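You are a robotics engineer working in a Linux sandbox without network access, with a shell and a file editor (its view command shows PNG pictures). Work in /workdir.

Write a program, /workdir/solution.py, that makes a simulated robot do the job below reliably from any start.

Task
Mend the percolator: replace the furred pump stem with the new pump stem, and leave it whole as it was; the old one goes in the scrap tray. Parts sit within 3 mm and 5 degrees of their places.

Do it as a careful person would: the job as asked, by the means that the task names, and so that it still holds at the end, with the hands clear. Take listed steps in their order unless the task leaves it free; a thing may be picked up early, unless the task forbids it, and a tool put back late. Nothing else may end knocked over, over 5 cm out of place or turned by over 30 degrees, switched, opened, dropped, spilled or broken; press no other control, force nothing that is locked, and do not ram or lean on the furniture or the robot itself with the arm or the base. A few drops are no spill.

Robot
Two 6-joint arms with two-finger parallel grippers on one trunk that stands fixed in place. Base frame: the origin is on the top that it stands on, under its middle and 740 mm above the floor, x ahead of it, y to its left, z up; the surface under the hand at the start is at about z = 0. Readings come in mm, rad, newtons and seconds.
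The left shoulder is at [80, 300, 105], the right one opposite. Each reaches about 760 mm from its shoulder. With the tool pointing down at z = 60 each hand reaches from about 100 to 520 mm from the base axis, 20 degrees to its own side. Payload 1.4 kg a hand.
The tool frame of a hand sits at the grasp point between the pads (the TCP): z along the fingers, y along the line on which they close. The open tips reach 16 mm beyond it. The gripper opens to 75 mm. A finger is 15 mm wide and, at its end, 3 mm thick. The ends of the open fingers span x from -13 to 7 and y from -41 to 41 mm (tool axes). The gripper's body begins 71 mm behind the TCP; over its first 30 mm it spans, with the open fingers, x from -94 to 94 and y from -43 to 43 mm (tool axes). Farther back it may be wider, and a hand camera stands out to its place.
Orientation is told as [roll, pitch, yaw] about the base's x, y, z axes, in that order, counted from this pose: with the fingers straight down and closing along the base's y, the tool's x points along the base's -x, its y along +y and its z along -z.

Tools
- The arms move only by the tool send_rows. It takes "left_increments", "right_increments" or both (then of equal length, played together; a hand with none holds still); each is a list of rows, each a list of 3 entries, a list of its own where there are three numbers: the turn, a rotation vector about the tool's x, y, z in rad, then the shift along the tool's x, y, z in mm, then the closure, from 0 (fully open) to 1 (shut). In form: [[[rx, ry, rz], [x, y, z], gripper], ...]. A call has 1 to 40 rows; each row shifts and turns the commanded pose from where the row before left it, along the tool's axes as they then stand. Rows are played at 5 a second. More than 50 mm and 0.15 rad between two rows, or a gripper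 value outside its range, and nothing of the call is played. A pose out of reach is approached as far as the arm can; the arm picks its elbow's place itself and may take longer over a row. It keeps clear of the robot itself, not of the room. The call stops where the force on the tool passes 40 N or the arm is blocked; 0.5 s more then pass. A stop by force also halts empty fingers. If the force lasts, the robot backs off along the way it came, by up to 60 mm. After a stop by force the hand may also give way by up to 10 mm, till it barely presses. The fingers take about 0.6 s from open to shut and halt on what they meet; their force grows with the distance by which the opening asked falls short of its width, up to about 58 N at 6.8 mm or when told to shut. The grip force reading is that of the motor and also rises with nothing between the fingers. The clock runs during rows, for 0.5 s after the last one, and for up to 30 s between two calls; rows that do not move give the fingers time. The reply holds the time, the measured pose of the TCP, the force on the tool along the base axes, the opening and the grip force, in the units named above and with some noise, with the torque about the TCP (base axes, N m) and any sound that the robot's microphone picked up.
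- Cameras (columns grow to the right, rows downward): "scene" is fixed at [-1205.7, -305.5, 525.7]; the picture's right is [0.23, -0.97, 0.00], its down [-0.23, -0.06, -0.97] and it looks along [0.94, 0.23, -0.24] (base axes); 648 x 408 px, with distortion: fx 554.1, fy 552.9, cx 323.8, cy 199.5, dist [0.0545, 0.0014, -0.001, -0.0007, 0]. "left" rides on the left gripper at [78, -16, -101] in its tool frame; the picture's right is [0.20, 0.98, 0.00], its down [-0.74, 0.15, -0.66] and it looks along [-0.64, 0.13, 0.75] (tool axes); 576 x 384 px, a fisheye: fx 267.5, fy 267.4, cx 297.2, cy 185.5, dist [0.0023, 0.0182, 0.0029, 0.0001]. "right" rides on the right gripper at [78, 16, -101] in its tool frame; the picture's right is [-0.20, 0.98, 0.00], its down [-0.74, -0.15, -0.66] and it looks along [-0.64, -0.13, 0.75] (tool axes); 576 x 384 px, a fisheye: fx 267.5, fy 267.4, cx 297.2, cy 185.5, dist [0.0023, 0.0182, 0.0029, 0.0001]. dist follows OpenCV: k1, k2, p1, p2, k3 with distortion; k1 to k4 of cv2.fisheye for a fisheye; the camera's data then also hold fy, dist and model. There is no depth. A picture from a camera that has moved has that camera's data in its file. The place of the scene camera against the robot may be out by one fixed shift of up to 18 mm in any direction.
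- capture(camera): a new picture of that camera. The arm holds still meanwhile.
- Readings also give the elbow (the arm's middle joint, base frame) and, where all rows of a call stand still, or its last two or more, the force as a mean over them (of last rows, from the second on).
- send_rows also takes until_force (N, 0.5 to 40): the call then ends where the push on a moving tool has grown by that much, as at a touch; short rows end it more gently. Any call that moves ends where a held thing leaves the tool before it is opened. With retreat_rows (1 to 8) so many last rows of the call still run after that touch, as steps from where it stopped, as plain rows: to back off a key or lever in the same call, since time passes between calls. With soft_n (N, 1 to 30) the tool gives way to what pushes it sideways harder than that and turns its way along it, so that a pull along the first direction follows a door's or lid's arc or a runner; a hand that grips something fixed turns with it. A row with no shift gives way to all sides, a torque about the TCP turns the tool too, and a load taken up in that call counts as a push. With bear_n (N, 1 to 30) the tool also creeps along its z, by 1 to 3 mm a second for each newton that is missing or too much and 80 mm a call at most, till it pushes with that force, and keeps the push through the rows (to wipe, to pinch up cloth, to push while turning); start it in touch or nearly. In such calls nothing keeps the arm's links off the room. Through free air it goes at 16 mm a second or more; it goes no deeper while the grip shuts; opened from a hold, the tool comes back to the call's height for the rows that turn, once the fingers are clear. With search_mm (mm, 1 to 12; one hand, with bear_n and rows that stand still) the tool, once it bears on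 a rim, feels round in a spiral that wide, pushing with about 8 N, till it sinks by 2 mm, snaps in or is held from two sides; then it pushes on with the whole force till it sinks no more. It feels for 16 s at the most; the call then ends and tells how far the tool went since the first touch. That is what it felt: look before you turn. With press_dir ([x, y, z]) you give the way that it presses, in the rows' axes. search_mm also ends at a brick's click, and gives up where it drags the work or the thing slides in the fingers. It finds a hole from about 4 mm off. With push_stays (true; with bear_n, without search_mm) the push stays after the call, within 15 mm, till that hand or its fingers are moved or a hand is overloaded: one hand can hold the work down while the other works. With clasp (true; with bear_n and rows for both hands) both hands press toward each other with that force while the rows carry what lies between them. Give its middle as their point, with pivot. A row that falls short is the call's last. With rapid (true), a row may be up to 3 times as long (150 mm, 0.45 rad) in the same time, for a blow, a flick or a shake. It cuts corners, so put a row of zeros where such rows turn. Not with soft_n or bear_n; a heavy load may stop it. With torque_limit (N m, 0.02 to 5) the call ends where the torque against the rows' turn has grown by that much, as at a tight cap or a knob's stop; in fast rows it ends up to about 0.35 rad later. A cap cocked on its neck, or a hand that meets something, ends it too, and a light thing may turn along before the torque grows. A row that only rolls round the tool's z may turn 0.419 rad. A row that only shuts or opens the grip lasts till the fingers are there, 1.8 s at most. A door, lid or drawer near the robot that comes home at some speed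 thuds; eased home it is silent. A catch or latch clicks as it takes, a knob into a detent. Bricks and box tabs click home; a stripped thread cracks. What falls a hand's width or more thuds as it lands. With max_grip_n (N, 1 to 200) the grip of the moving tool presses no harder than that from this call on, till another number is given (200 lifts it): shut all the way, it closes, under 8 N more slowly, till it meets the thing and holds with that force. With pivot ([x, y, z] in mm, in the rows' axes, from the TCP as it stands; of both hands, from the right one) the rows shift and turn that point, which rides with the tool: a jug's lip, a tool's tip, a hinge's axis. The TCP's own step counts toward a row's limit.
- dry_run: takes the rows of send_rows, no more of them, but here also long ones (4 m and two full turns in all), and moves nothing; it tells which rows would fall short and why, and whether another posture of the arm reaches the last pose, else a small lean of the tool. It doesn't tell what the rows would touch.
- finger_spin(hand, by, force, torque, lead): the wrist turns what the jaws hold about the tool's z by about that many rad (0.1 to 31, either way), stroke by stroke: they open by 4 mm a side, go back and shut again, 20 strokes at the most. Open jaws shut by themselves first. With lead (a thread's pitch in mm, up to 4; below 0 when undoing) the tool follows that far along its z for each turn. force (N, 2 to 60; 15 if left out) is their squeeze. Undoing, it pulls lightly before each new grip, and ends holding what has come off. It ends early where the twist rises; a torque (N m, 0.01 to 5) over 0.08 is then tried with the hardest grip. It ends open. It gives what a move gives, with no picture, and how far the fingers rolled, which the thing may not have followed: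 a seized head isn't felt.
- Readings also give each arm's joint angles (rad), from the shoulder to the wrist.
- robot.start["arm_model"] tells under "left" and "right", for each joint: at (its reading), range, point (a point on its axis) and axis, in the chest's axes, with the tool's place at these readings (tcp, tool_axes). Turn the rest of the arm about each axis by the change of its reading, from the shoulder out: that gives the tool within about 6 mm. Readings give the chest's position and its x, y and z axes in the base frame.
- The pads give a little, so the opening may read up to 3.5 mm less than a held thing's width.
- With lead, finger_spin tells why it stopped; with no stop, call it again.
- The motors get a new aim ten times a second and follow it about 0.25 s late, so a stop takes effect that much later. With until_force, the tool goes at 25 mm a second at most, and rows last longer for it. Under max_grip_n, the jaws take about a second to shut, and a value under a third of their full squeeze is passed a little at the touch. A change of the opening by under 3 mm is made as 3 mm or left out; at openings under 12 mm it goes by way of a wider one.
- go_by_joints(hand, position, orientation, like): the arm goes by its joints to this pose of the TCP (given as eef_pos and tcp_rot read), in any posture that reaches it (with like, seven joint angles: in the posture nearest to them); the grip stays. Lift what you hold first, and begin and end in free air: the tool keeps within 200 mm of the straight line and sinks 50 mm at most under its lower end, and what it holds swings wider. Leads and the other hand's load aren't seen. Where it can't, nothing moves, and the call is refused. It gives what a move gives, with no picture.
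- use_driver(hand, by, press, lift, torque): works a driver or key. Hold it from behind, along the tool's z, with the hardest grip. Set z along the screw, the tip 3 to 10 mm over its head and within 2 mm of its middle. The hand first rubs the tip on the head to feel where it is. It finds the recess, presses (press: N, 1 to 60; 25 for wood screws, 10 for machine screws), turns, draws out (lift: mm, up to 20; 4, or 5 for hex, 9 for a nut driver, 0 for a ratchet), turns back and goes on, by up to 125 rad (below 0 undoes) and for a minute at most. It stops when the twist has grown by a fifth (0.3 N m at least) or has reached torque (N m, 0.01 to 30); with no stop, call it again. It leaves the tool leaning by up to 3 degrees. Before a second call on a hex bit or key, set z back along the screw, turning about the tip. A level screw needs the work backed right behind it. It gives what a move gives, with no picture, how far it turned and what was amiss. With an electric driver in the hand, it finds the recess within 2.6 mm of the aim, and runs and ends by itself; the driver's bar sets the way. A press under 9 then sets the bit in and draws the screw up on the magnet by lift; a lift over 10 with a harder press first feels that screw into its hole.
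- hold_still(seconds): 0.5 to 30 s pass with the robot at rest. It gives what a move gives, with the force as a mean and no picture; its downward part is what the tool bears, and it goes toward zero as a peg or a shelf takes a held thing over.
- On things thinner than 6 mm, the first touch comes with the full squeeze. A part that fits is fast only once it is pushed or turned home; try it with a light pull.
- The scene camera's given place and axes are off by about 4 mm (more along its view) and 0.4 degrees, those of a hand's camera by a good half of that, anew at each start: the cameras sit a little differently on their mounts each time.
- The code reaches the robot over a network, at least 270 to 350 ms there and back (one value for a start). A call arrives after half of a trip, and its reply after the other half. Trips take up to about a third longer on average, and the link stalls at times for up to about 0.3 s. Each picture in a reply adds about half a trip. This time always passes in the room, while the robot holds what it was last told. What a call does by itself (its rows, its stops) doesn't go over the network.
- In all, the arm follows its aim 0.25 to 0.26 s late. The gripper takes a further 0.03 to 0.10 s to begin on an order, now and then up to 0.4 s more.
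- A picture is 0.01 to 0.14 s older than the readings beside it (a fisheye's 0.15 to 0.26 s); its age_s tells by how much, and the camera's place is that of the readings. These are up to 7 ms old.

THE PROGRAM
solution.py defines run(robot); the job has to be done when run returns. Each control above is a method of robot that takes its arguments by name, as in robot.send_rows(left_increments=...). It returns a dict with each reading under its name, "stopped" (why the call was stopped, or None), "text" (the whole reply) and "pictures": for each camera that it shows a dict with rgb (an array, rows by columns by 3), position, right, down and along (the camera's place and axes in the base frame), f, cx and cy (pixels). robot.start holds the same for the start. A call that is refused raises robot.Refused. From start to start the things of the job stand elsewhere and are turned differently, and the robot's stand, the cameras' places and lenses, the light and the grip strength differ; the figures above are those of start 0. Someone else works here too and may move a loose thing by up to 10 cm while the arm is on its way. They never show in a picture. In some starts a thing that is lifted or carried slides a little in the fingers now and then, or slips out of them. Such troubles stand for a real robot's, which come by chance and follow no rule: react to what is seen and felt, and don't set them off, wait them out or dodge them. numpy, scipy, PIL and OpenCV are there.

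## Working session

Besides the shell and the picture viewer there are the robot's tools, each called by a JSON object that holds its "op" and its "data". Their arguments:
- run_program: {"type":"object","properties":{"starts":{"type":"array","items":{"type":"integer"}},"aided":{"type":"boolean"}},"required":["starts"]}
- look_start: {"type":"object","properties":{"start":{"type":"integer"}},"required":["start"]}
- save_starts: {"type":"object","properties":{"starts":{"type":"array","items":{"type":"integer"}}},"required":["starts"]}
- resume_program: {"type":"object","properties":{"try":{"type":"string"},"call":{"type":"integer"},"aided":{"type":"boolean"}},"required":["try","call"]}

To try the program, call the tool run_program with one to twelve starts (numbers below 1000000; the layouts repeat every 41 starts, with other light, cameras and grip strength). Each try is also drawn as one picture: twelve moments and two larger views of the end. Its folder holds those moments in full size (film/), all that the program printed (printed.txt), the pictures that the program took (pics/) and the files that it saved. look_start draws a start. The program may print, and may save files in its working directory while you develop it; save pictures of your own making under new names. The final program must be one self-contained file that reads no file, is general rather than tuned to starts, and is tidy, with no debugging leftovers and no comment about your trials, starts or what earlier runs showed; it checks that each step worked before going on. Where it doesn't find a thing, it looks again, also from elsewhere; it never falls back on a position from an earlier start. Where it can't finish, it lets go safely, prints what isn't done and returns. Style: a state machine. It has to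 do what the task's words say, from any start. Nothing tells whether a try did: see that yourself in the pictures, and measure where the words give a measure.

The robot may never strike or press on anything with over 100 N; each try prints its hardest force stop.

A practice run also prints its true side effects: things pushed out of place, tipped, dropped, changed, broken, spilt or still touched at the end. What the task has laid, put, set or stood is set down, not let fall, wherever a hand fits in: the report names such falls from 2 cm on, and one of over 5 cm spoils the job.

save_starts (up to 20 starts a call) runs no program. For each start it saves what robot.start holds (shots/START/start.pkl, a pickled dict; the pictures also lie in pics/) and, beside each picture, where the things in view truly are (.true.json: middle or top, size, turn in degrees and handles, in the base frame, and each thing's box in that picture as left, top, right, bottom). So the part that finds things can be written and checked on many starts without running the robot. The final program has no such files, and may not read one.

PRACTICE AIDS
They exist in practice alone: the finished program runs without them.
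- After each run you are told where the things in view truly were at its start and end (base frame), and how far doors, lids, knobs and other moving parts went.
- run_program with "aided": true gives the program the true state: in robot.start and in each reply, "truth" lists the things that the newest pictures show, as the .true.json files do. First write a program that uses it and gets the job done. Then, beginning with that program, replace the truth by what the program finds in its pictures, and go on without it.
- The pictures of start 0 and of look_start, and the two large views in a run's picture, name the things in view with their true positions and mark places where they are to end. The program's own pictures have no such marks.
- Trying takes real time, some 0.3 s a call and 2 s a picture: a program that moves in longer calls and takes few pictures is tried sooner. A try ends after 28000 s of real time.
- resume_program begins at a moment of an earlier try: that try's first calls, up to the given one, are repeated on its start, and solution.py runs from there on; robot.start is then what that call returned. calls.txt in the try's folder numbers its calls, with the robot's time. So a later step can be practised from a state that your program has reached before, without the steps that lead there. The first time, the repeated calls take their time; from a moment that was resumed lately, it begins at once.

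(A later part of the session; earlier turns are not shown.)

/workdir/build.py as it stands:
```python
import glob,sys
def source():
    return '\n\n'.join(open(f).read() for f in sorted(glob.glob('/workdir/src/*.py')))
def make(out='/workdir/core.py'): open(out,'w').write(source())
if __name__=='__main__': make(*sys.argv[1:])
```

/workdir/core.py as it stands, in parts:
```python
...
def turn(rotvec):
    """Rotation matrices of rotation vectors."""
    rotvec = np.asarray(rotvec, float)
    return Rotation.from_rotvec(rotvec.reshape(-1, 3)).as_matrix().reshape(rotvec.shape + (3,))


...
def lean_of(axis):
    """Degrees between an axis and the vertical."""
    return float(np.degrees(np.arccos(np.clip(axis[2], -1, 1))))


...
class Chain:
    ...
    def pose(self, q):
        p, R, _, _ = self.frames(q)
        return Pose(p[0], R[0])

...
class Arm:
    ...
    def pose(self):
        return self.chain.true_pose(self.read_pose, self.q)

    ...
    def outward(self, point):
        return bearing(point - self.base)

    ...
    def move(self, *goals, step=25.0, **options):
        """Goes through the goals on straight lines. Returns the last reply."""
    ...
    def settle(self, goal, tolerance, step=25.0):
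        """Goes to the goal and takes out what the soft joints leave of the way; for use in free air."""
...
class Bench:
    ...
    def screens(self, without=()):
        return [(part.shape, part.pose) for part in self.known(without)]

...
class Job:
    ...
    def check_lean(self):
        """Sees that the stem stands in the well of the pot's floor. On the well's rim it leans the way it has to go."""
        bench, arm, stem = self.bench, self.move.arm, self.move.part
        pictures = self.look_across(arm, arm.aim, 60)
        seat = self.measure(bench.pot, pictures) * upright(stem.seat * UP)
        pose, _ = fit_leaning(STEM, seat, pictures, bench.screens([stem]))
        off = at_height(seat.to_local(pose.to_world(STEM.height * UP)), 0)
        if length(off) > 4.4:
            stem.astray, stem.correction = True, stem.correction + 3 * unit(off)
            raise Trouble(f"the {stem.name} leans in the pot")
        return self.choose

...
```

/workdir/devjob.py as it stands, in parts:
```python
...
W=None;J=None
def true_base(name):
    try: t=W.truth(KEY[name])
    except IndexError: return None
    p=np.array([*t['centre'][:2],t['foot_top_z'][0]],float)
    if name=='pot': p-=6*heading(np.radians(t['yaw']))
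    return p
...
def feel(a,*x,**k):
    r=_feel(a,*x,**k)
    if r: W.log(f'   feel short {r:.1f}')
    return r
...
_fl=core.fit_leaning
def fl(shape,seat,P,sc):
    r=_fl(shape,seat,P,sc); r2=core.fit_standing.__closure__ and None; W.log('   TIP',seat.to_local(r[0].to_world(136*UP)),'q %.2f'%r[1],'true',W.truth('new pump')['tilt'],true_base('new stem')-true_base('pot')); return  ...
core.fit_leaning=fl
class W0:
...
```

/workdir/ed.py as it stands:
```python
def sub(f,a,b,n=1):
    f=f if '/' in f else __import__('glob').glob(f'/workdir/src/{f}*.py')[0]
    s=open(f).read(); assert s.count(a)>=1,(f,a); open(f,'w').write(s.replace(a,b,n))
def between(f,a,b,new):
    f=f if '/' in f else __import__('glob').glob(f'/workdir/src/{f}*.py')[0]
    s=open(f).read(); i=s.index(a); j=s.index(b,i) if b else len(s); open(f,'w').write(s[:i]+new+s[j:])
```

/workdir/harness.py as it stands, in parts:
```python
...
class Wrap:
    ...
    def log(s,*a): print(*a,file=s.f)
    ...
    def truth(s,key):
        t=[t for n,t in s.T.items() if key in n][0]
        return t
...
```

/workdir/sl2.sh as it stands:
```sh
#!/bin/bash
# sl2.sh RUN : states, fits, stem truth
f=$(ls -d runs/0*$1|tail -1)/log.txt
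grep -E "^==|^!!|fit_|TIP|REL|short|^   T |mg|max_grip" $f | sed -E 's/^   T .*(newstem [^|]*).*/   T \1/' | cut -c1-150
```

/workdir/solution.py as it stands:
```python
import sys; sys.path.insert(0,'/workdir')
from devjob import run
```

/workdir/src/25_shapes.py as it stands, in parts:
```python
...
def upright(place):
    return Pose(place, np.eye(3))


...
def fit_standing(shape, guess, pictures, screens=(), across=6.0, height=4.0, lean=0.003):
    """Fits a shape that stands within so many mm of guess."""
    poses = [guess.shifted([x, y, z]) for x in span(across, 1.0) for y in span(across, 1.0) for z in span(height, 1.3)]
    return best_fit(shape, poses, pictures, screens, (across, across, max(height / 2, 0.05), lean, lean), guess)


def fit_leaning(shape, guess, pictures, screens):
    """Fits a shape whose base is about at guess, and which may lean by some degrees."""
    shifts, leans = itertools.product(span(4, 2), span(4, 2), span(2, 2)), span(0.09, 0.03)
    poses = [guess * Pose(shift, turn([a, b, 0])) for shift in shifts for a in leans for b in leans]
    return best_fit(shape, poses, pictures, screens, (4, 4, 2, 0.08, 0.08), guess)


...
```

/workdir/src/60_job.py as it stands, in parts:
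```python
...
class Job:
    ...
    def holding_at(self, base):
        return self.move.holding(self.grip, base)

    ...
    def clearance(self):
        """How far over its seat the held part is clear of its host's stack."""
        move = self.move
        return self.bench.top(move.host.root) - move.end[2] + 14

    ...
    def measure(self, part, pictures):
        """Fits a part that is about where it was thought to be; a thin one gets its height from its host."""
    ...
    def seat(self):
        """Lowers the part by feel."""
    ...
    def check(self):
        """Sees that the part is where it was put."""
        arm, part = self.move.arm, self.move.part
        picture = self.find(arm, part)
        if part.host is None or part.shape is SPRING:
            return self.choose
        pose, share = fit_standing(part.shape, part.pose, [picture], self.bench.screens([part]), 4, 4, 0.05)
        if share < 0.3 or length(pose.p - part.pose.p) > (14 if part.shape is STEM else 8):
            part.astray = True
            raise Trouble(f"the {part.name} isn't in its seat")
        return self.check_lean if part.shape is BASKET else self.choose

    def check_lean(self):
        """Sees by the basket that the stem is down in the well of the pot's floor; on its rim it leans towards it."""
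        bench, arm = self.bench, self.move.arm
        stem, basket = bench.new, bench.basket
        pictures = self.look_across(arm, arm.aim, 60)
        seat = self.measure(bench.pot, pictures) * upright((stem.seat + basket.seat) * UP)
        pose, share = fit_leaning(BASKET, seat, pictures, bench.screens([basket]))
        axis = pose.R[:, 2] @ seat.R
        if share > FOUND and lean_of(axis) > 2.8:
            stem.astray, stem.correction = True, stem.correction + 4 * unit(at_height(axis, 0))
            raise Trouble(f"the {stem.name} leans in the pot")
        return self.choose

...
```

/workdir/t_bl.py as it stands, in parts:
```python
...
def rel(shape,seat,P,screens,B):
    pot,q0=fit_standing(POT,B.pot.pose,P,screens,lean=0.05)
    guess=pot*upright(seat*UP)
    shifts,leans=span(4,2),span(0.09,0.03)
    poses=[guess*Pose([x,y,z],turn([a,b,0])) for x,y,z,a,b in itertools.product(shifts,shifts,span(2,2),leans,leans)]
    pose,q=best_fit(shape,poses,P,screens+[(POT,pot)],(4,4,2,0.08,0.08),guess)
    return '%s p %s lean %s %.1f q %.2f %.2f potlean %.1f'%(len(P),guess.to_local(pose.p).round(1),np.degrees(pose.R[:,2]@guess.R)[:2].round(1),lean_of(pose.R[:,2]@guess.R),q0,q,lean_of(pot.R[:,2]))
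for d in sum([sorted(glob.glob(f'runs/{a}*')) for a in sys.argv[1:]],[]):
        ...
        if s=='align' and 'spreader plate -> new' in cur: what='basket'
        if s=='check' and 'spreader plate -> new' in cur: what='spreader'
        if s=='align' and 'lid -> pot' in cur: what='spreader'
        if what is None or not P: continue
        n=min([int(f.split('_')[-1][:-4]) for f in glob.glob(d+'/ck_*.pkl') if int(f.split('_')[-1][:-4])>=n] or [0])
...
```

```bash
cd /workdir && cat > e_tmp.py <<'E'
from ed import *
sub('60','> (14 if part.shape is STEM else 8):','> 8:')
E
python e_tmp.py; python - <<'E'
s=open('/workdir/devjob.py').read()
a=s.index("    r=_fl(shape"); b=s.index("core.fit_leaning=fl")
s=s[:a]+"    r=_fl(shape,seat,P,sc); W.log('   TIP',np.degrees(r[0].R[:,2]@seat.R)[:2],'q %.2f'%r[1],'true',W.truth('new pump')['tilt'],true_base('new stem')-true_base('pot')); return r\n"+s[b:]
open('/workdir/devjob.py','w').write(s)
E
./stub.sh devjob; cat stub.sh; sed -n 86,140p devjob.py; ./sl2.sh 45_start85 | grep -A8 "align call 171"; ./sl2.sh 61_start85 | head -20
```

```text
ok <function run at 0x7fd8bee6c540>
#!/bin/bash
# stub.sh module : dev stub as solution.py (after an import check)
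cd /workdir; python build.py && printf "import sys; sys.path.insert(0,'/workdir')\nfrom $1 import run\n" > solution.py && (cd /tmp && python -c "import runpy; print('ok',runpy.run_path('/workdir/solution.py')['run'])")
class W0:
    def __init__(s,W): s.start=pickle.load(open('/workdir/shots/0/start.pkl','rb'))
def boot(robot,ck):
    global W,J
    W,(J,state)=restore(robot,'/workdir/'+ck)
    fresh=Bench(J.arms)
    for k,v in Job(W0(W)).__dict__.items(): J.__dict__.setdefault(k,v)
    for p,f in zip(J.bench.parts,fresh.parts): p.__dict__.update({k:v for k,v in f.__dict__.items() if k not in('host','place','shifted','astray','lost','correction') or k not in p.__dict__})
    if not hasattr(J.planner,'snags'): J.planner=Planner(J.bench)
    for a in J.arms: a.rest=a.posed(-52,300,220,25)
    if J.move is not None: J.move.__dict__.setdefault("opening",J.move.part.opening); J.move.__dict__.setdefault("give_roll",0)
    return W,J,state
def run(robot):
    global W,J
    conf=json.load(open('/workdir/conf.json'))
    if conf.get('ck'):
        W,J,state=boot(robot,conf['ck'])
        state=conf.get('state',state); exec(conf.get('do',''))
    else: W=Wrap(robot); J=Job(W); state='survey'
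    count=[0]
    for name in STATES:
        def wrapped(self,f=getattr(Job,name),name=name):
            m=self.move
            if name=='locate' and not os.path.exists('p/sl0.pkl'):
                for a in self.arms:
                    for i,p in enumerate([p for p in self.pictures if p.arm is a][:10]): dump(p,f's{a.side[0]}{i}')
                P=self.pictures; self.pictures=[]; save(W,(self,name),f'{W.n}'); self.pictures=P
                if conf.get('stop',99)<0: return None
            if name in('choose','align','recover'):
                if name=='choose':
                    self.pictures=[]; count[0]+=1
                save(W,(self,name),f'{W.n}'); W.pt()
                if count[0]>conf.get('stop',99): return None
            W.log(f'== {name} call {W.n}',*([m.arm.side,m.part.name,'->',m.host.name if m.host else m.spot,'pitch',m.pitch,getattr(m,'give_pitch',None) or '','swings',np.degrees([m.take_swing,m.give_swing])] if m and name in('approach','reach_handle') else []))
            if name=='seat':
                held=(m.arm.pose*self.grip).p; th=true_base(m.part.name); tt=true_base(m.host.name)
                if th is not None and tt is not None:
                    d=(held-th)-(self.target-tt); d=turn([0,0,-(m.arm.outward(self.target)+m.give_swing)])@d
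                    W.log(f'   REL {m.part.name.split()[0]} out {d[0]:.1f} side {d[1]:.1f} pitch {m.pitch} nudge {self.nudges}')
            try: return f(self)
            except Exception as e: W.log('!! ',name,repr(e)); raise
        wrapped.__name__=name; setattr(Job,name,wrapped)
    try: J.run(getattr(J,state))
    except SystemExit: pass
    W.pt()
    if 'truth' in robot.start and conf.get('final',1):
        W.log('END',W.n,W.t)
STATES=[n for n in 'survey level locate look_round choose reach_handle take_handle approach grasp lift set_down pinch turn_over align find_host seek seat back_off press_lid release check check_lean recover give_up finish'.split() if hasattr(Job,n)]
def drops(*plan):
    """plan: (part name, place, pitch change, roll): lets the part go there after it is lifted"""
    plan=list(plan); f=Job.lift
    def lift(J):
        r=f(J)
        if plan and plan[0][0] in J.move.part.name:
            _,place,pitch,roll=plan.pop(0); arm=J.move.arm; place=np.array(place,float)
== align call 171
   fit_held STEM [318.8 215.2 136.8] lean [-2.3  0.9] q 0.80 err [ 3.8 -0.8 -2.2] tilt 1
   fit_stan POT [309.2 134.7   0.1] lean [ 1.  -0.5] q 0.72 err [-1.4  2.6  0.1] tilt 0
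== seat call 175
   REL new out 4.3 side -0.3 pitch 35 nudge 0
   feel short 5.7
== release call 180
== check call 182
   fit_stan STEM [311.7 133.3   3. ] lean [-0.5  0.7] q 0.67 err [-0.3 -0.7 -1. ] tilt 0
   T newstem [395.0, -68.0] [35.0, 173.0] t1 
== align call 171
   fit_held STEM [319.9 214.6 137.4] lean [-1.1  0.6] q 0.82 err [ 3.9 -1.4 -1.6] tilt 1
   fit_stan POT [310.1 134.1  -0.8] lean [ 0.8 -0.7] q 0.74 err [-0.5  2.  -0.8] tilt 0
== seat call 175
   REL new out 3.4 side -0.1 pitch 35 nudge 0
   feel short 8.0
== release call 181
== check call 183
== check_lean call 185
   fit_stan POT [309.1 133.4  -0.4] lean [ 0.6 -0.1] q 0.86 err [-1.5  1.3 -0.4] tilt 0
   fit_lean STEM [309.2 136.    1.3] lean [ 1.1 -1.5] q 0.62 err [-2.8  4.  -2.7] tilt 0
   T newstem [312.0, 132.0] [4.0, 141.0] t0 
== choose call 189
== approach call 189 left basket -> new stem pitch 30  swings [0. 0.]
== grasp call 191
   fit_stan BASKET [333.2 318.2  -1.9] lean [ 0.5 -0. ] q 0.77 err [ 0.2 -1.8 -1.9] tilt 0
196 send l 4 {'max_grip_n': 30} t 444.1 [328.9, 319.3, 39.5] F [-0.5, -0.1, -0.9] w 12.8 30.7
== lift call 196
   fit_held BASKET [332.5 318.1  32.4] lean [0.9 0.1] q 0.92 err [-0.5 -0.9 -1.6] tilt 0
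```

```bash
cd /workdir && for s in 84:196 104:176 111:176 107:170; do ./sl2.sh 45_start${s%:*} | grep -A6 "align call ${s#*:}" | grep -E "REL|short"; done; echo '{"ck":"runs/045_start104/ck_176.pkl","stop":5,"do":"J.correction=8*heading(J.move.arm.outward(J.bench.pot.pose.p)+0.6)"}' > conf.json
```

```text
   REL new out 2.7 side 0.3 pitch 35 nudge 0
   feel short 5.7
   REL new out 2.5 side 2.7 pitch 35 nudge 0
   feel short 4.5
   REL new out 3.8 side 3.0 pitch 35 nudge 0
   feel short 5.0
   REL new out 4.1 side -0.4 pitch 35 nudge 0
   feel short 6.4
```

{"op": "resume_program", "data": {"try": "045_start104", "call": 176, "aided": true}}

```text
start 104: the program ran to its end; ended at 662 s after 120 calls; force stops 0; side effects: none; picture: runs/064_start104/film.png
truly, at the start (base frame, mm): new pump stem middle [446.0, 69.0, 69.0], turned -155.0 degrees; perc scrap top [334.0, -202.0, 4.0], turned -174.0 degrees; scrap tray middle [334.0, -202.0, 14.0], turned -174.0 degrees; percolator leaflet middle [612.0, 41.0, 133.0], turned -89.0 degrees; coffee can middle [720.0, -400.0, 70.0], turned -100.0 degrees
truly, at the end (base frame, mm): furred pump stem middle [332.0, -196.0, 73.0], turned -161.0 degrees; perc scrap top [334.0, -202.0, 4.0], turned -174.0 degrees; scrap tray middle [334.0, -202.0, 14.0], turned -174.0 degrees
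The percolator is mended.
```

```bash
cd /workdir && ./sl2.sh 64_start104 | head -60
```

```text
   T newstem [445.0, 67.0] [35.0, 172.0] t0 
== align call 176
   fit_held STEM [ 92.2  70.6 141.7] lean [-0.2  0.5] q 0.82 err [ 2.2 -3.4  2.7] tilt 1
   fit_stan POT [173.9  72.    3.5] lean [ 0.7 -1.3] q 0.88 err [-0.9  0.3  3.5] tilt 0
== seat call 180
   REL new out 2.5 side 1.8 pitch 35 nudge 0
   feel short 8.3
== release call 188
== check call 190
   fit_stan STEM [177.9  70.4   7.4] lean [-1.8  0.1] q 0.74 err [-0.1  0.4  4.4] tilt 5
   T newstem [178.0, 70.0] [3.0, 146.0] t5 
== choose call 192
== approach call 192 left basket -> new stem pitch 30  swings [0. 0.]
== grasp call 194
   fit_stan BASKET [252.  630.4   3.7] lean [ 0.3 -0.3] q 0.66 err [-1.  -5.6  3.7] tilt 0
203 send l 4 {'max_grip_n': 30} t 451.2 [250.6, 645.8, 50.5] F [-0.4, -0.5, 0.0] w 12.7 27.8
== lift call 203
   fit_held BASKET [251.4 629.3  36.6] lean [0.3 0.2] q 0.83 err [-2.6 -5.7  4.6] tilt 0
   T newstem [178.0, 70.0] [3.0, 146.0] t5 
== align call 205
   fit_held BASKET [ 77.   67.2 170.3] lean [ 0.2 -0.3] q 0.82 err [ 2.  -1.8  3.3] tilt 0
   fit_stan POT [172.5  72.5   3.9] lean [ 0.4 -1. ] q 0.57 err [-2.3  0.9  3.9] tilt 0
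   fit_stan POT [172.2  72.8   3.9] lean [ 0.6 -1.1] q 0.57 err [-2.6  1.1  3.9] tilt 0
   fit_stan STEM [177.8  69.    7.9] lean [-2.8  0.6] q 0.70 err [-0.2 -1.   4.9] tilt 5
== seat call 209
   REL basket out 6.3 side 7.7 pitch 30 nudge 0
   feel short 5.9
== release call 215
== check call 217
   fit_stan BASKET [172.5  68.1  77.7] lean [0.4 0.7] q 0.72 err [-1.5 -2.9  2.7] tilt 0
== check_lean call 219
   fit_stan POT [171.7  74.2   4.2] lean [ 0.9 -1.4] q 0.78 err [-3.   2.6  4.2] tilt 0
   fit_lean BASKET [171.5  70.6  79.7] lean [0.5 0.6] q 0.65 err [-2.5 -0.4  4.7] tilt 0
   TIP [-0.4  2. ] q 0.65 true 0 [-0.8 -0.7  4. ]
   T newstem [174.0, 71.0] [4.0, 141.0] t0 
== choose call 223
== approach call 223 left spreader plate -> new stem pitch 30  swings [0. 0.]
== grasp call 225
   fit_stan SPREADER [398.5 478.1   2. ] lean [ 0.  -0.2] q 0.87 err [-4.5 -5.9  2. ] tilt 0
232 send l 4 {'max_grip_n': 25} t 520.6 [400.4, 487.1, 30.2] F [1.2, 0.0, -0.3] w 20.4 21.5
== lift call 232
   fit_held SPREADER [397.7 478.3  35.1] lean [-0.5 -1.1] q 0.80 err [-5.3 -4.7  2.1] tilt 0
   T newstem [174.0, 71.0] [4.0, 141.0] t0 
== align call 234
   fit_held SPREADER [ 76.3  71.8 173.3] lean [-0.3 -0.3] q 0.92 err [ 0.3 -0.2  6.3] tilt 1
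   fit_stan POT [172.9  71.7   3.7] lean [ 0.4 -0.8] q 0.65 err [-1.9  0.   3.7] tilt 0
   fit_stan STEM [171.8  74.4   7.7] lean [ 0.3 -1.9] q 0.40 err [-2.2  3.4  3.7] tilt 0
== seat call 238
   REL spreader out -0.0 side 1.8 pitch 30 nudge 0
   feel short 7.3
== release call 243
== check call 245
   fit_stan SPREADER [173.7  71.2 119.7] lean [0.2 1. ] q 0.78 err [-1.3  0.2  4.7] tilt 0
   T newstem [174.0, 71.0] [4.0, 141.0] t0 
== choose call 247
== approach call 247 left lid -> pot pitch 25  swings [0. 0.]
== grasp call 249
   fit_stan LID [259.2 491.1   2.6] lean [ 0.3 -0.3] q 0.91 err [-1.8 -5.9  2.6] tilt 0
256 send l 4 {'max_grip_n': 40} t 572.8 [259.4, 504.0, 49.6] F [-0.3, -0.2, -1.7] w 28.1 38.2
== lift call 256
```

```bash
cd /workdir && python - <<'E'
s=open('t_bl.py').read()
s=s.replace("q %.2f %.2f potlean %.1f'%(","q %.2f %.2f potlean %.1f abs %.1f'%(").replace("lean_of(pot.R[:,2]))","lean_of(pot.R[:,2]),lean_of(pose.R[:,2]))")
s=s.replace("        if s=='check' and 'spreader plate -> new' in cur: what='spreader'\n        if s=='align' and 'lid -> pot' in cur: what='spreader'\n","        if s=='check_lean' and 'basket -> new' in cur: what='basket'\n")
open('t_bl.py','w').write(s)
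E
timeout 570 python t_bl.py 045_start8 045_start1 064 | cut -d' ' -f1,2,4,5- | sed -E 's/p \[[^]]*\]//'
```

```text
045_start84 check 1  lean [-0.6  1.3] 1.4 q 0.84 0.67 potlean 1.3 abs 1.1
045_start84 align 2  lean [ 0.2 -2. ] 2.0 q 0.62 0.61 potlean 1.1 abs 1.8
045_start84 align 2  lean [-0.5 -0.3] 0.6 q 0.60 0.54 potlean 0.9 abs 0.4
045_start85 check 1  lean [0.4 0.9] 1.0 q 0.82 0.66 potlean 0.7 abs 1.4
045_start85 align 2  lean [ 0.1 -0.1] 0.1 q 0.72 0.66 potlean 0.4 abs 0.5
045_start86 check 1  lean [-0.4  0.4] 0.5 q 0.78 0.73 potlean 0.6 abs 0.6
045_start86 align 2  lean [-0.2  0.1] 0.2 q 0.69 0.67 potlean 0.6 abs 0.5
045_start103 check 1  lean [-0.3  1.3] 1.4 q 0.92 0.70 potlean 1.3 abs 0.8
045_start103 align 2  lean [-0.1  0.3] 0.3 q 0.67 0.67 potlean 1.0 abs 0.8
045_start104 check 1  lean [-0.6  1.3] 1.5 q 0.88 0.77 potlean 1.6 abs 0.8
045_start104 align 2  lean [ 0.1 -0.1] 0.1 q 0.56 0.70 potlean 1.0 abs 1.1
045_start107 check 1  lean [-0.   1.4] 1.4 q 0.71 0.63 potlean 1.0 abs 0.6
045_start107 align 2  lean [ 0.8 -0.1] 0.8 q 0.64 0.65 potlean 0.2 abs 0.8
045_start111 check 1  lean [-0.7  1.2] 1.4 q 0.80 0.77 potlean 1.6 abs 0.9
045_start111 align 2  lean [ 0.3 -1. ] 1.1 q 0.61 0.69 potlean 0.8 abs 0.7
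045_start113 check 1  lean [-0.8  0.2] 0.9 q 0.80 0.74 potlean 1.4 abs 0.6
045_start113 align 2  lean [0.3 0.1] 0.3 q 0.65 0.71 potlean 0.7 abs 1.1
045_start115 check 1  lean [0.5 0.6] 0.8 q 0.72 0.67 potlean 0.6 abs 1.2
045_start115 align 2  lean [-0.1 -0.2] 0.2 q 0.65 0.62 potlean 1.2 abs 1.2
045_start117 check 1  lean [-1.8  2.4] 3.0 q 0.87 0.63 potlean 1.0 abs 3.2
045_start117 align 2  lean [-0.1 -0. ] 0.1 q 0.64 0.66 potlean 1.0 abs 0.9
064_start104 check 1  lean [-0.7  1.4] 1.5 q 0.90 0.77 potlean 1.6 abs 0.6
064_start104 check_lean 2  lean [-0.5  0.6] 0.8 q 0.79 0.68 potlean 1.8 abs 1.0
064_start104 align 2  lean [ 0.1 -0.1] 0.1 q 0.56 0.69 potlean 0.9 abs 1.1
```

```bash
cd /workdir && cat > e_tmp.py <<'E'
from ed import *
sub('60','''        seat = self.measure(bench.pot, pictures) * upright((stem.seat + basket.seat) * UP)
        pose, share = fit_leaning(BASKET, seat, pictures, bench.screens([basket]))
        axis = pose.R[:, 2] @ seat.R
''','''        pot, _ = fit_standing(POT, bench.pot.pose, pictures, bench.screens([bench.pot]), lean=0.05)
        seat = pot * upright((stem.seat + basket.seat) * UP)
        pose, share = fit_leaning(BASKET, seat, pictures, bench.screens([basket]))
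        axis = pose.R[:, 2] @ seat.R
''')
E
python e_tmp.py; ./stub.sh devjob;  echo '{"ck":"runs/045_start107/ck_170.pkl","stop":2,"do":"J.correction=8*heading(J.move.arm.outward(J.bench.pot.pose.p)+1.3)"}' > conf.json
```

```text
ok <function run at 0x7f9549e28540>
```

{"op": "resume_program", "data": {"try": "045_start107", "call": 170, "aided": true}}

```text
start 107: the program ran to its end; ended at 516 s after 74 calls; force stops 0; side effects: none; picture: runs/065_start107/film.png
truly, at the start (base frame, mm): percolator pot middle [342.0, 122.0, 63.0], turned -151.0 degrees; new pump stem middle [267.0, -113.0, 69.0], turned 12.0 degrees; spreader plate middle [348.0, 125.0, 122.0], turned -151.0 degrees; percolator lid middle [348.0, 125.0, 143.0], turned -151.0 degrees; perc scrap top [400.0, -200.0, 4.0], turned -90.0 degrees; scrap tray middle [400.0, -200.0, 14.0], turned -90.0 degrees; percolator leaflet middle [669.0, 133.0, 133.0], turned -96.0 degrees; coffee can middle [720.0, -400.0, 70.0], turned -100.0 degrees
truly, at the end (base frame, mm): percolator pot middle [341.0, 124.0, 63.0], turned -151.0 degrees; new pump stem middle [346.0, 126.0, 73.0], turned 54.0 degrees; grounds basket middle [347.0, 127.0, 95.0], turned -146.0 degrees; spreader plate middle [346.0, 127.0, 122.0], turned -142.0 degrees; furred pump stem middle [443.0, 275.0, 69.0], turned -123.0 degrees; perc scrap top [400.0, -200.0, 4.0], turned -90.0 degrees; percolator leaflet middle [669.0, 133.0, 133.0], turned -96.0 degrees; scrap tray middle [400.0, -200.0, 14.0], turned -90.0 degrees
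Not done: the lid isn't seated on the pot; the furred stem isn't in the scrap tray
```

```bash
cd /workdir && ./sl2.sh 65_start107 | head -40; echo '{"ck":"runs/045_start84/ck_196.pkl","stop":2,"do":"J.correction=11*heading(J.move.arm.outward(J.bench.pot.pose.p)+3.1)"}' > conf.json
```

```text
   T newstem [271.0, -114.0] [33.0, 171.0] t1 
== align call 170
   fit_held STEM [347.3 207.1 139.9] lean [ 0.5 -0. ] q 0.77 err [ 1.3 -2.9  0.9] tilt 1
   fit_stan POT [344.  127.2   1.8] lean [ 0.5 -0.4] q 0.80 err [-2.3  0.3  1.8] tilt 0
== seat call 174
   REL new out 4.2 side -0.6 pitch 35 nudge 0
   feel short 9.8
== release call 181
== check call 183
   fit_stan STEM [342.4 121.6   7.2] lean [-0.6  1.5] q 0.42 err [-6.6 -7.4  4.2] tilt 5
   T newstem [349.0, 129.0] [3.0, 146.0] t5 
== choose call 185
== approach call 185 left basket -> new stem pitch 30  swings [0. 0.]
== grasp call 187
   fit_stan BASKET [252.  632.2   6.4] lean [ 0.3 -0.7] q 0.72 err [-3.  -1.8  6.4] tilt 0
192 send l 4 {'max_grip_n': 30} t 410.0 [266.8, 628.4, 41.8] F [-0.3, -0.8, 0.8] w 12.3 29.2
== lift call 192
   fit_held BASKET [251.3 631.1  41.3] lean [ 0.4 -0.4] q 0.78 err [-3.7 -0.9  7.3] tilt 0
   T newstem [349.0, 129.0] [3.0, 146.0] t5 
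== align call 194
   fit_held BASKET [268.   71.6 169.8] lean [0.2 0.3] q 0.85 err [-1.  -1.4  1.8] tilt 1
   fit_stan POT [344.7 125.9   0.7] lean [ 0.3 -0.1] q 0.69 err [-1.6 -1.   0.7] tilt 0
   fit_stan STEM [351.1 127.1   4.6] lean [-2.8 -1. ] q 0.55 err [ 2.1 -1.9  1.6] tilt 5
== seat call 198
   REL basket out 1.4 side 4.6 pitch 30 nudge 0
   feel short 76.1
== back_off call 205
   T newstem [349.0, 129.0] [3.0, 146.0] t5 
== align call 206
   fit_held BASKET [358.2 218.7 168. ] lean [0.2 0.5] q 0.83 err [-0.8 -1.3  2. ] tilt 1
   fit_stan POT [344.7 126.5   0.9] lean [ 0.3 -0.3] q 0.62 err [-1.5 -0.5  0.9] tilt 0
   fit_stan STEM [351.7 132.2   4.9] lean [-3.2 -3.5] q 0.69 err [2.7 3.2 1.9] tilt 5
== seat call 210
   REL basket out 1.9 side 5.4 pitch 30 nudge 1
   feel short 7.9
== release call 214
== check call 216
   fit_stan BASKET [344.3 124.7  76.5] lean [-0.5  0.3] q 0.63 err [-1.7 -0.3  1.5] tilt 0
== check_lean call 218
   fit_stan POT [345.2 126.7   1. ] lean [-0.1 -0.3] q 0.73 err [-1.1 -0.2  1. ] tilt 0
```

{"op": "resume_program", "data": {"try": "045_start84", "call": 196, "aided": true}}

```text
start 84: the program ran to its end; ended at 579 s after 77 calls; force stops 0; side effects: none; picture: runs/066_start84/film.png
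truly, at the start (base frame, mm): percolator pot middle [288.0, 59.0, 63.0], turned -61.0 degrees; new pump stem middle [74.0, -111.0, 69.0], turned 42.0 degrees; percolator lid middle [285.0, 65.0, 143.0], turned -61.0 degrees; perc scrap top [367.0, -269.0, 4.0], turned 36.0 degrees; scrap tray middle [367.0, -269.0, 14.0], turned 36.0 degrees; percolator leaflet middle [620.0, -65.0, 133.0], turned -97.0 degrees; coffee can middle [720.0, -500.0, 70.0], turned -100.0 degrees
truly, at the end (base frame, mm): percolator pot middle [285.0, 61.0, 63.0], turned -61.0 degrees; new pump stem middle [283.0, 65.0, 73.0], turned 51.0 degrees; grounds basket middle [283.0, 64.0, 95.0], turned -66.0 degrees; spreader plate middle [284.0, 65.0, 122.0], turned -68.0 degrees; percolator lid middle [256.0, 494.0, 24.0], turned 28.0 degrees; furred pump stem middle [419.0, 169.0, 69.0], turned -35.0 degrees; perc scrap top [367.0, -269.0, 4.0], turned 36.0 degrees; scrap tray middle [367.0, -269.0, 14.0], turned 36.0 degrees; percolator leaflet middle [620.0, -65.0, 133.0], turned -97.0 degrees
Not done: the lid isn't seated on the pot; the furred stem isn't in the scrap tray
```

```bash
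cd /workdir && ./sl2.sh 66_start84 | head -40
```

```text
   T newstem [153.0, -73.0] [35.0, 173.0] t1 
== align call 196
   fit_held STEM [310.1 144.  136.2] lean [-0.1  0.1] q 0.78 err [ 2.1  2.  -3.8] tilt 1
   fit_stan POT [279.9  71.6  -0.4] lean [ 1.5 -1. ] q 0.74 err [-2.2  5.3 -0.4] tilt 0
== seat call 200
   REL new out 2.0 side 0.4 pitch 35 nudge 0
   feel short 8.8
== release call 209
== check call 211
   fit_stan STEM [285.1  69.8  -0.1] lean [ 0.3 -1.9] q 0.72 err [ 5.1 -1.2 -3.1] tilt 6
   T newstem [280.0, 71.0] [3.0, 148.0] t6 
== choose call 213
== approach call 213 left basket -> new stem pitch 30  swings [0. 0.]
== grasp call 215
   fit_stan BASKET [334.8 318.4  -4.6] lean [ 0.4 -0. ] q 0.70 err [-0.2 -1.6 -4.6] tilt 0
221 send l 4 {'max_grip_n': 30} t 480.4 [331.0, 320.9, 43.9] F [-0.4, -0.3, -0.1] w 12.3 26.9
== lift call 221
   fit_held BASKET [333.3 319.3  29.4] lean [1.1 0. ] q 0.84 err [-0.7 -0.7 -4.6] tilt 0
   T newstem [280.0, 71.0] [3.0, 148.0] t6 
== align call 223
   fit_held BASKET [192.7  36.4 163.7] lean [ 0.  -0.4] q 0.84 err [ 2.7  3.4 -0.3] tilt 1
   fit_stan POT [278.9  70.5  -1.6] lean [ 1.3 -1.1] q 0.70 err [-3.2  4.2 -1.6] tilt 0
   fit_stan STEM [278.6  63.2   2.4] lean [2.  0.7] q 0.54 err [-1.4 -7.8 -0.6] tilt 6
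== seat call 227
   REL basket out -6.4 side 6.5 pitch 30 nudge 0
   feel short 7.1
== release call 236
== check call 238
   fit_stan BASKET [283.6  66.6  73.4] lean [0.9 0.6] q 0.68 err [-0.4  2.6 -1.6] tilt 0
== check_lean call 240
   fit_stan POT [277.8  71.   -1. ] lean [ 1.6 -0.7] q 0.84 err [-4.3  4.7 -1. ] tilt 0
   fit_lean BASKET [281.   67.7  75.4] lean [ 1.1 -0.3] q 0.64 err [-3.   3.7  0.4] tilt 0
   TIP [-0.5  0.4] q 0.64 true 0 [ 0.9 -2.2  4. ]
   T newstem [283.0, 64.0] [4.0, 141.0] t0 
== choose call 244
== approach call 244 left spreader plate -> new stem pitch 30  swings [0. 0.]
== grasp call 246
   fit_stan SPREADER [397.3 478.9  -3.9] lean [ 0.2 -0.2] q 0.87 err [-0.7 -4.1 -3.9] tilt 0
255 send l 4 {'max_grip_n': 25} t 544.3 [392.4, 485.8, 27.9] F [0.1, 0.2, 0.5] w 19.5 25.4
== lift call 255
```

```bash
cd /workdir && cat >> devjob.py <<'E'
def loose():
    f=Job.seat; n=[0]
    def seat(J):
        if J.move.part is J.bench.basket and not n[0]:
            arm=J.move.arm; n[0]=1; t=J.target+turn([0,0,arm.outward(J.target)])@[1.6,-1.1*arm.inward,0]
            arm.settle(J.holding_at(t+J.clearance()*UP),1.0,step=10); arm.feel(J.holding_at(t+(J.clearance()-9)*UP),5,4); arm.settle(arm.aim,0.5); arm.feel(J.holding_at(t+52*UP),3,2)
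            return J.release
        return f(J)
    Job.seat=seat
E
echo '{"ck":"runs/066_start84/ck_223.pkl","stop":6,"do":"loose()"}' > conf.json
```

```text
(no output)
```

{"op": "resume_program", "data": {"try": "066_start84", "call": 223, "aided": true}}

```text
start 84: the program ran to its end; ended at 829 s after 162 calls; force stops 0; side effects: none; picture: runs/067_start84/film.png
truly, at the start (base frame, mm): percolator pot middle [288.0, 59.0, 63.0], turned -61.0 degrees; new pump stem middle [74.0, -111.0, 69.0], turned 42.0 degrees; percolator lid middle [285.0, 65.0, 143.0], turned -61.0 degrees; perc scrap top [367.0, -269.0, 4.0], turned 36.0 degrees; scrap tray middle [367.0, -269.0, 14.0], turned 36.0 degrees; percolator leaflet middle [620.0, -65.0, 133.0], turned -97.0 degrees; coffee can middle [720.0, -500.0, 70.0], turned -100.0 degrees
truly, at the end (base frame, mm): percolator pot middle [285.0, 62.0, 63.0], turned -62.0 degrees; percolator lid middle [282.0, 67.0, 143.0], turned -77.0 degrees; furred pump stem middle [364.0, -264.0, 73.0], turned -77.0 degrees; perc scrap top [367.0, -269.0, 4.0], turned 36.0 degrees; scrap tray middle [367.0, -269.0, 14.0], turned 36.0 degrees; percolator leaflet middle [620.0, -65.0, 133.0], turned -97.0 degrees
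check_lean: the new stem leans in the pot
The percolator is mended.
```

```bash
cd /workdir && ./sl2.sh 67_start84 | head -90
```

```text
   T newstem [280.0, 71.0] [3.0, 148.0] t6 
== align call 223
   fit_held BASKET [192.1  36.2 163.6] lean [ 0.  -0.5] q 0.83 err [ 3.1  3.2 -0.4] tilt 1
   fit_stan POT [278.8  70.2  -1.5] lean [ 1.3 -1. ] q 0.70 err [-3.3  4.  -1.5] tilt 0
   fit_stan STEM [279.   64.5   2.5] lean [1.7 0.6] q 0.60 err [-1.  -6.5 -0.5] tilt 6
== seat call 227
   REL basket out -5.0 side 6.2 pitch 30 nudge 0
== release call 235
== check call 237
   fit_stan BASKET [281.5  70.4  74.7] lean [ 1.9 -1.7] q 0.56 err [0.5 2.4 1.7] tilt 6
== check_lean call 239
   fit_stan POT [278.9  71.1  -1.3] lean [ 1.2 -0.8] q 0.79 err [-3.2  4.8 -1.3] tilt 0
   fit_lean BASKET [278.3  72.   77. ] lean [ 4.3 -2.4] q 0.58 err [-2.7  4.   4. ] tilt 6
   TIP [ 3.1 -1.6] q 0.58 true 6 [-2.1  3.8  3. ]
!!  check_lean Trouble('the new stem leans in the pot')
   T newstem [280.0, 70.0] [3.0, 147.0] t6 
== recover call 243
   T newstem [280.0, 70.0] [3.0, 147.0] t6 
== choose call 243
== approach call 243 left basket -> [334.3 319.5   0. ] pitch 30  swings [-15.   0.]
== grasp call 245
   fit_stan BASKET [283.5  66.6  73.3] lean [ 0.1 -0.2] q 0.49 err [ 2.5 -1.4  0.3] tilt 6
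   fit_stan BASKET [281.3  69.3  73.8] lean [ 2.2 -2. ] q 0.58 err [0.3 1.3 0.8] tilt 6
250 send l 4 {'max_grip_n': 30} t 529.4 [276.3, 65.2, 123.0] F [-0.3, 0.4, 0.1] w 13.2 31.1
== lift call 250
   fit_held BASKET [280.   70.9 151.3] lean [ 2.7 -5.8] q 0.80 err [1.  3.9 2.3] tilt 6
== set_down call 252
   fit_held BASKET [335.7 318.8  44.3] lean [ 0.2 -0.1] q 0.92 err [ 0.7 -0.2 -4.7] tilt 1
   feel short 17.2
== release call 256
== check call 258
   T newstem [280.0, 70.0] [3.0, 147.0] t6 
== choose call 260
== approach call 260 right new stem -> pot pitch 35  swings [0. 0.]
== grasp call 263
   fit_stan POT [280.   64.3   0.4] lean [ 0.3 -0.2] q 0.92 err [-2.1 -2.   0.4] tilt 0
   fit_stan STEM [281.8  61.8   4.4] lean [ 0.4 -0.2] q 0.37 err [ 1.8 -8.2  1.4] tilt 6
268 send r 4 {'max_grip_n': 35} t 574.6 [270.0, 72.8, 140.9] F [0.0, -0.8, -0.6] w 6.0 32.2
== lift call 268
   fit_held STEM [281.5  68.7 139.7] lean [-0.5 -0.7] q 0.74 err [1.5 0.7 1.7] tilt 2
   T newstem [280.0, 68.0] [138.0, 277.0] t2 
== align call 270
   fit_held STEM [198.8  71.  137.5] lean [-0.9 -0.9] q 0.69 err [1.8 0.  1.5] tilt 1
   fit_stan POT [281.7  66.1   0.1] lean [ 0.3 -0.3] q 0.83 err [-0.4 -0.1  0.1] tilt 0
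== seat call 274
   REL new out 2.5 side -1.1 pitch 35 nudge 0
   feel short 11.0
== release call 280
== check call 282
   fit_stan STEM [284.9  62.9   3.6] lean [-2.1  0.8] q 0.73 err [ 1.9 -3.1  0.6] tilt 4
   T newstem [283.0, 66.0] [3.0, 146.0] t4 
== choose call 284
== approach call 284 left basket -> new stem pitch 30  swings [  0. -15.]
== grasp call 287
   fit_stan BASKET [336.  319.1  -4.5] lean [ 0.4 -0. ] q 0.75 err [-1.  -1.9 -4.5] tilt 0
293 send l 4 {'max_grip_n': 30} t 634.3 [332.2, 321.2, 44.8] F [0.7, 0.7, 0.7] w 12.9 31.7
== lift call 293
   fit_held BASKET [334.5 319.   29.1] lean [1.1 0.2] q 0.80 err [-0.5 -1.  -3.9] tilt 0
   T newstem [283.0, 66.0] [3.0, 146.0] t4 
== align call 295
   fit_held BASKET [185.7  58.  165.9] lean [ 0.2 -0.6] q 0.83 err [ 3.7  4.  -1.1] tilt 1
   fit_stan POT [280.2  70.   -1.8] lean [ 1.1 -0.4] q 0.73 err [-1.9  3.7 -1.8] tilt 0
   fit_stan STEM [285.7  68.3   2.2] lean [-2.8  0.8] q 0.76 err [ 2.7  2.3 -0.8] tilt 4
== seat call 299
   REL basket out 4.8 side 7.3 pitch 30 nudge 0
   feel short 7.6
== release call 305
== check call 307
   fit_stan BASKET [282.7  69.6  72.9] lean [0.6 1. ] q 0.65 err [ 0.7  1.6 -2.1] tilt 0
== check_lean call 309
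   fit_stan POT [278.7  71.4  -1.3] lean [ 1.3 -0.9] q 0.82 err [-3.4  5.1 -1.3] tilt 0
   fit_lean BASKET [279.9  71.6  75.2] lean [1.6 0.4] q 0.57 err [-2.1  3.6  0.2] tilt 0
   TIP [0.3 1.3] q 0.57 true 0 [-0.1  1.8  4. ]
   T newstem [282.0, 68.0] [4.0, 141.0] t0 
== choose call 313
== approach call 313 left spreader plate -> new stem pitch 30  swings [  0. -15.]
== grasp call 315
   fit_stan SPREADER [397.3 478.8  -4.2] lean [ 0.2 -0.1] q 0.84 err [-0.7 -4.2 -4.2] tilt 0
322 send l 4 {'max_grip_n': 25} t 695.6 [392.6, 485.6, 26.7] F [-0.1, 0.7, 0.7] w 19.5 25.4
== lift call 322
   fit_held SPREADER [396.7 479.   30.4] lean [0.3 0.4] q 0.85 err [-0.3 -3.  -3.6] tilt 1
   T newstem [282.0, 68.0] [4.0, 141.0] t0 
== align call 324
   fit_held SPREADER [185.6  60.5 162.5] lean [0.2 0.3] q 0.80 err [2.6 3.5 0.5] tilt 1
   fit_stan POT [281.5  70.1  -1.9] lean [ 0.7 -0.7] q 0.71 err [-0.6  3.8 -1.9] tilt 0
   fit_stan STEM [281.   70.7   2.1] lean [ 0.7 -0.3] q 0.39 err [-1.   2.7 -1.9] tilt 0
== seat call 328
   REL spreader out -1.6 side 3.6 pitch 30 nudge 0
   feel short 8.3
== release call 333
```

```bash
cd /workdir && cat > e_tmp.py <<'E'
from ed import *
sub('60','lean_of(axis) > 2.8:','lean_of(axis) > 2.5:')
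sub('60','stem.correction + 4 * unit','stem.correction + 3 * unit')
E
python e_tmp.py; awk 'length>120' src/*.py; echo '{}' > conf.json; python build.py core.py; python build.py solution.py; cp solution.py cand_068.py; wc -l solution.py; head -45 solution.py
```

```text
2449 solution.py
"""Replaces the pump stem of a percolator."""

import itertools
from functools import lru_cache

import cv2
import numpy as np
from scipy import ndimage
from scipy.sparse import coo_matrix
from scipy.sparse.csgraph import connected_components
from scipy.spatial import cKDTree
from scipy.spatial.transform import Rotation

# The gripper in the tool frame (mm); a finger's y counts from its pad.
FINGERTIP_CORNERS = np.array([[5.7, -39.5, 16.0], [5.7, 39.5, 16.0]])
FINGER_SOLIDS = [
    [(6, 0, 16), (6, 3, 16), (-4, 0, 16), (-4, 2, 16), (7, 0, 0), (7, 6, 0), (-13, 0, 0), (-13, 3, 0)],
    [(7, 0, 0), (7, 6, 0), (-13, 0, 0), (11, 0, -52), (11, 25, -52), (-62, 0, -58), (11, 25, -70), (11, 0, -70)],
]
PALM_SOLID = [(x, y, z) for x in (-45, 34) for y in (-46, 46) for z in (-71, -100)]
# Balls (x, y, z, radius) that cover a finger, and the rest of the hand.
FINGER_BALLS = np.array([(1, 2, 11, 5), (-3, 3, 0, 9), (-8, 5, -15, 13), (-2, 10, -33, 13), (-24, 6, -33, 13),
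                         (-1, 12, -55, 15), (-28, 10, -55, 15), (-54, 6, -58, 15), (-80, 4, -67, 13)], float)
HAND_BALLS = np.array([(x, y, -88, 22) for x in (-26, 16) for y in (-28, 28)]
                      + [(0, 0, z, 34) for z in (-118, -150, -186)] + [(55, 0, -120, 16), (86, 0, -110, 28)], float)
# The pole between the arms, as (radius, height) corners, and the plate under each arm.
POLE = [(50, 0), (50, 45), (38, 50), (38, 100), (22, 110), (22, 600)]
BASE_PLATE = (70.0, 200.0, 15.0)

UP = np.array([0.0, 0.0, 1.0])
FINGERS_DOWN = np.diag([-1.0, 1.0, -1.0])

FOUND = 0.5  # the share of a shape's edges that has to fit a picture
SOUND_ERROR = 0.55  # pixels by which features may miss after a good calibration
SURVEY_VIEWS = [  # degrees inward, radius, height, pitch, swing, roll
    (0, 270, 230, 25, 0, 0), (-40, 220, 210, 15, 0, 0), (-10, 200, 205, 15, 0, -25), (20, 260, 260, 35, -25, 20),
    (30, 200, 205, 15, 0, 0), (45, 270, 235, 25, 25, -25), (55, 200, 280, 40, 0, 0), (60, 190, 205, 15, 0, 25),
    (85, 180, 205, 15, 0, 0), (35, 280, 225, 22, 0, 0)]


def unit(v):
    v = np.asarray(v, float)
    return v / np.maximum(np.linalg.norm(v, axis=-1, keepdims=True), 1e-12)
```

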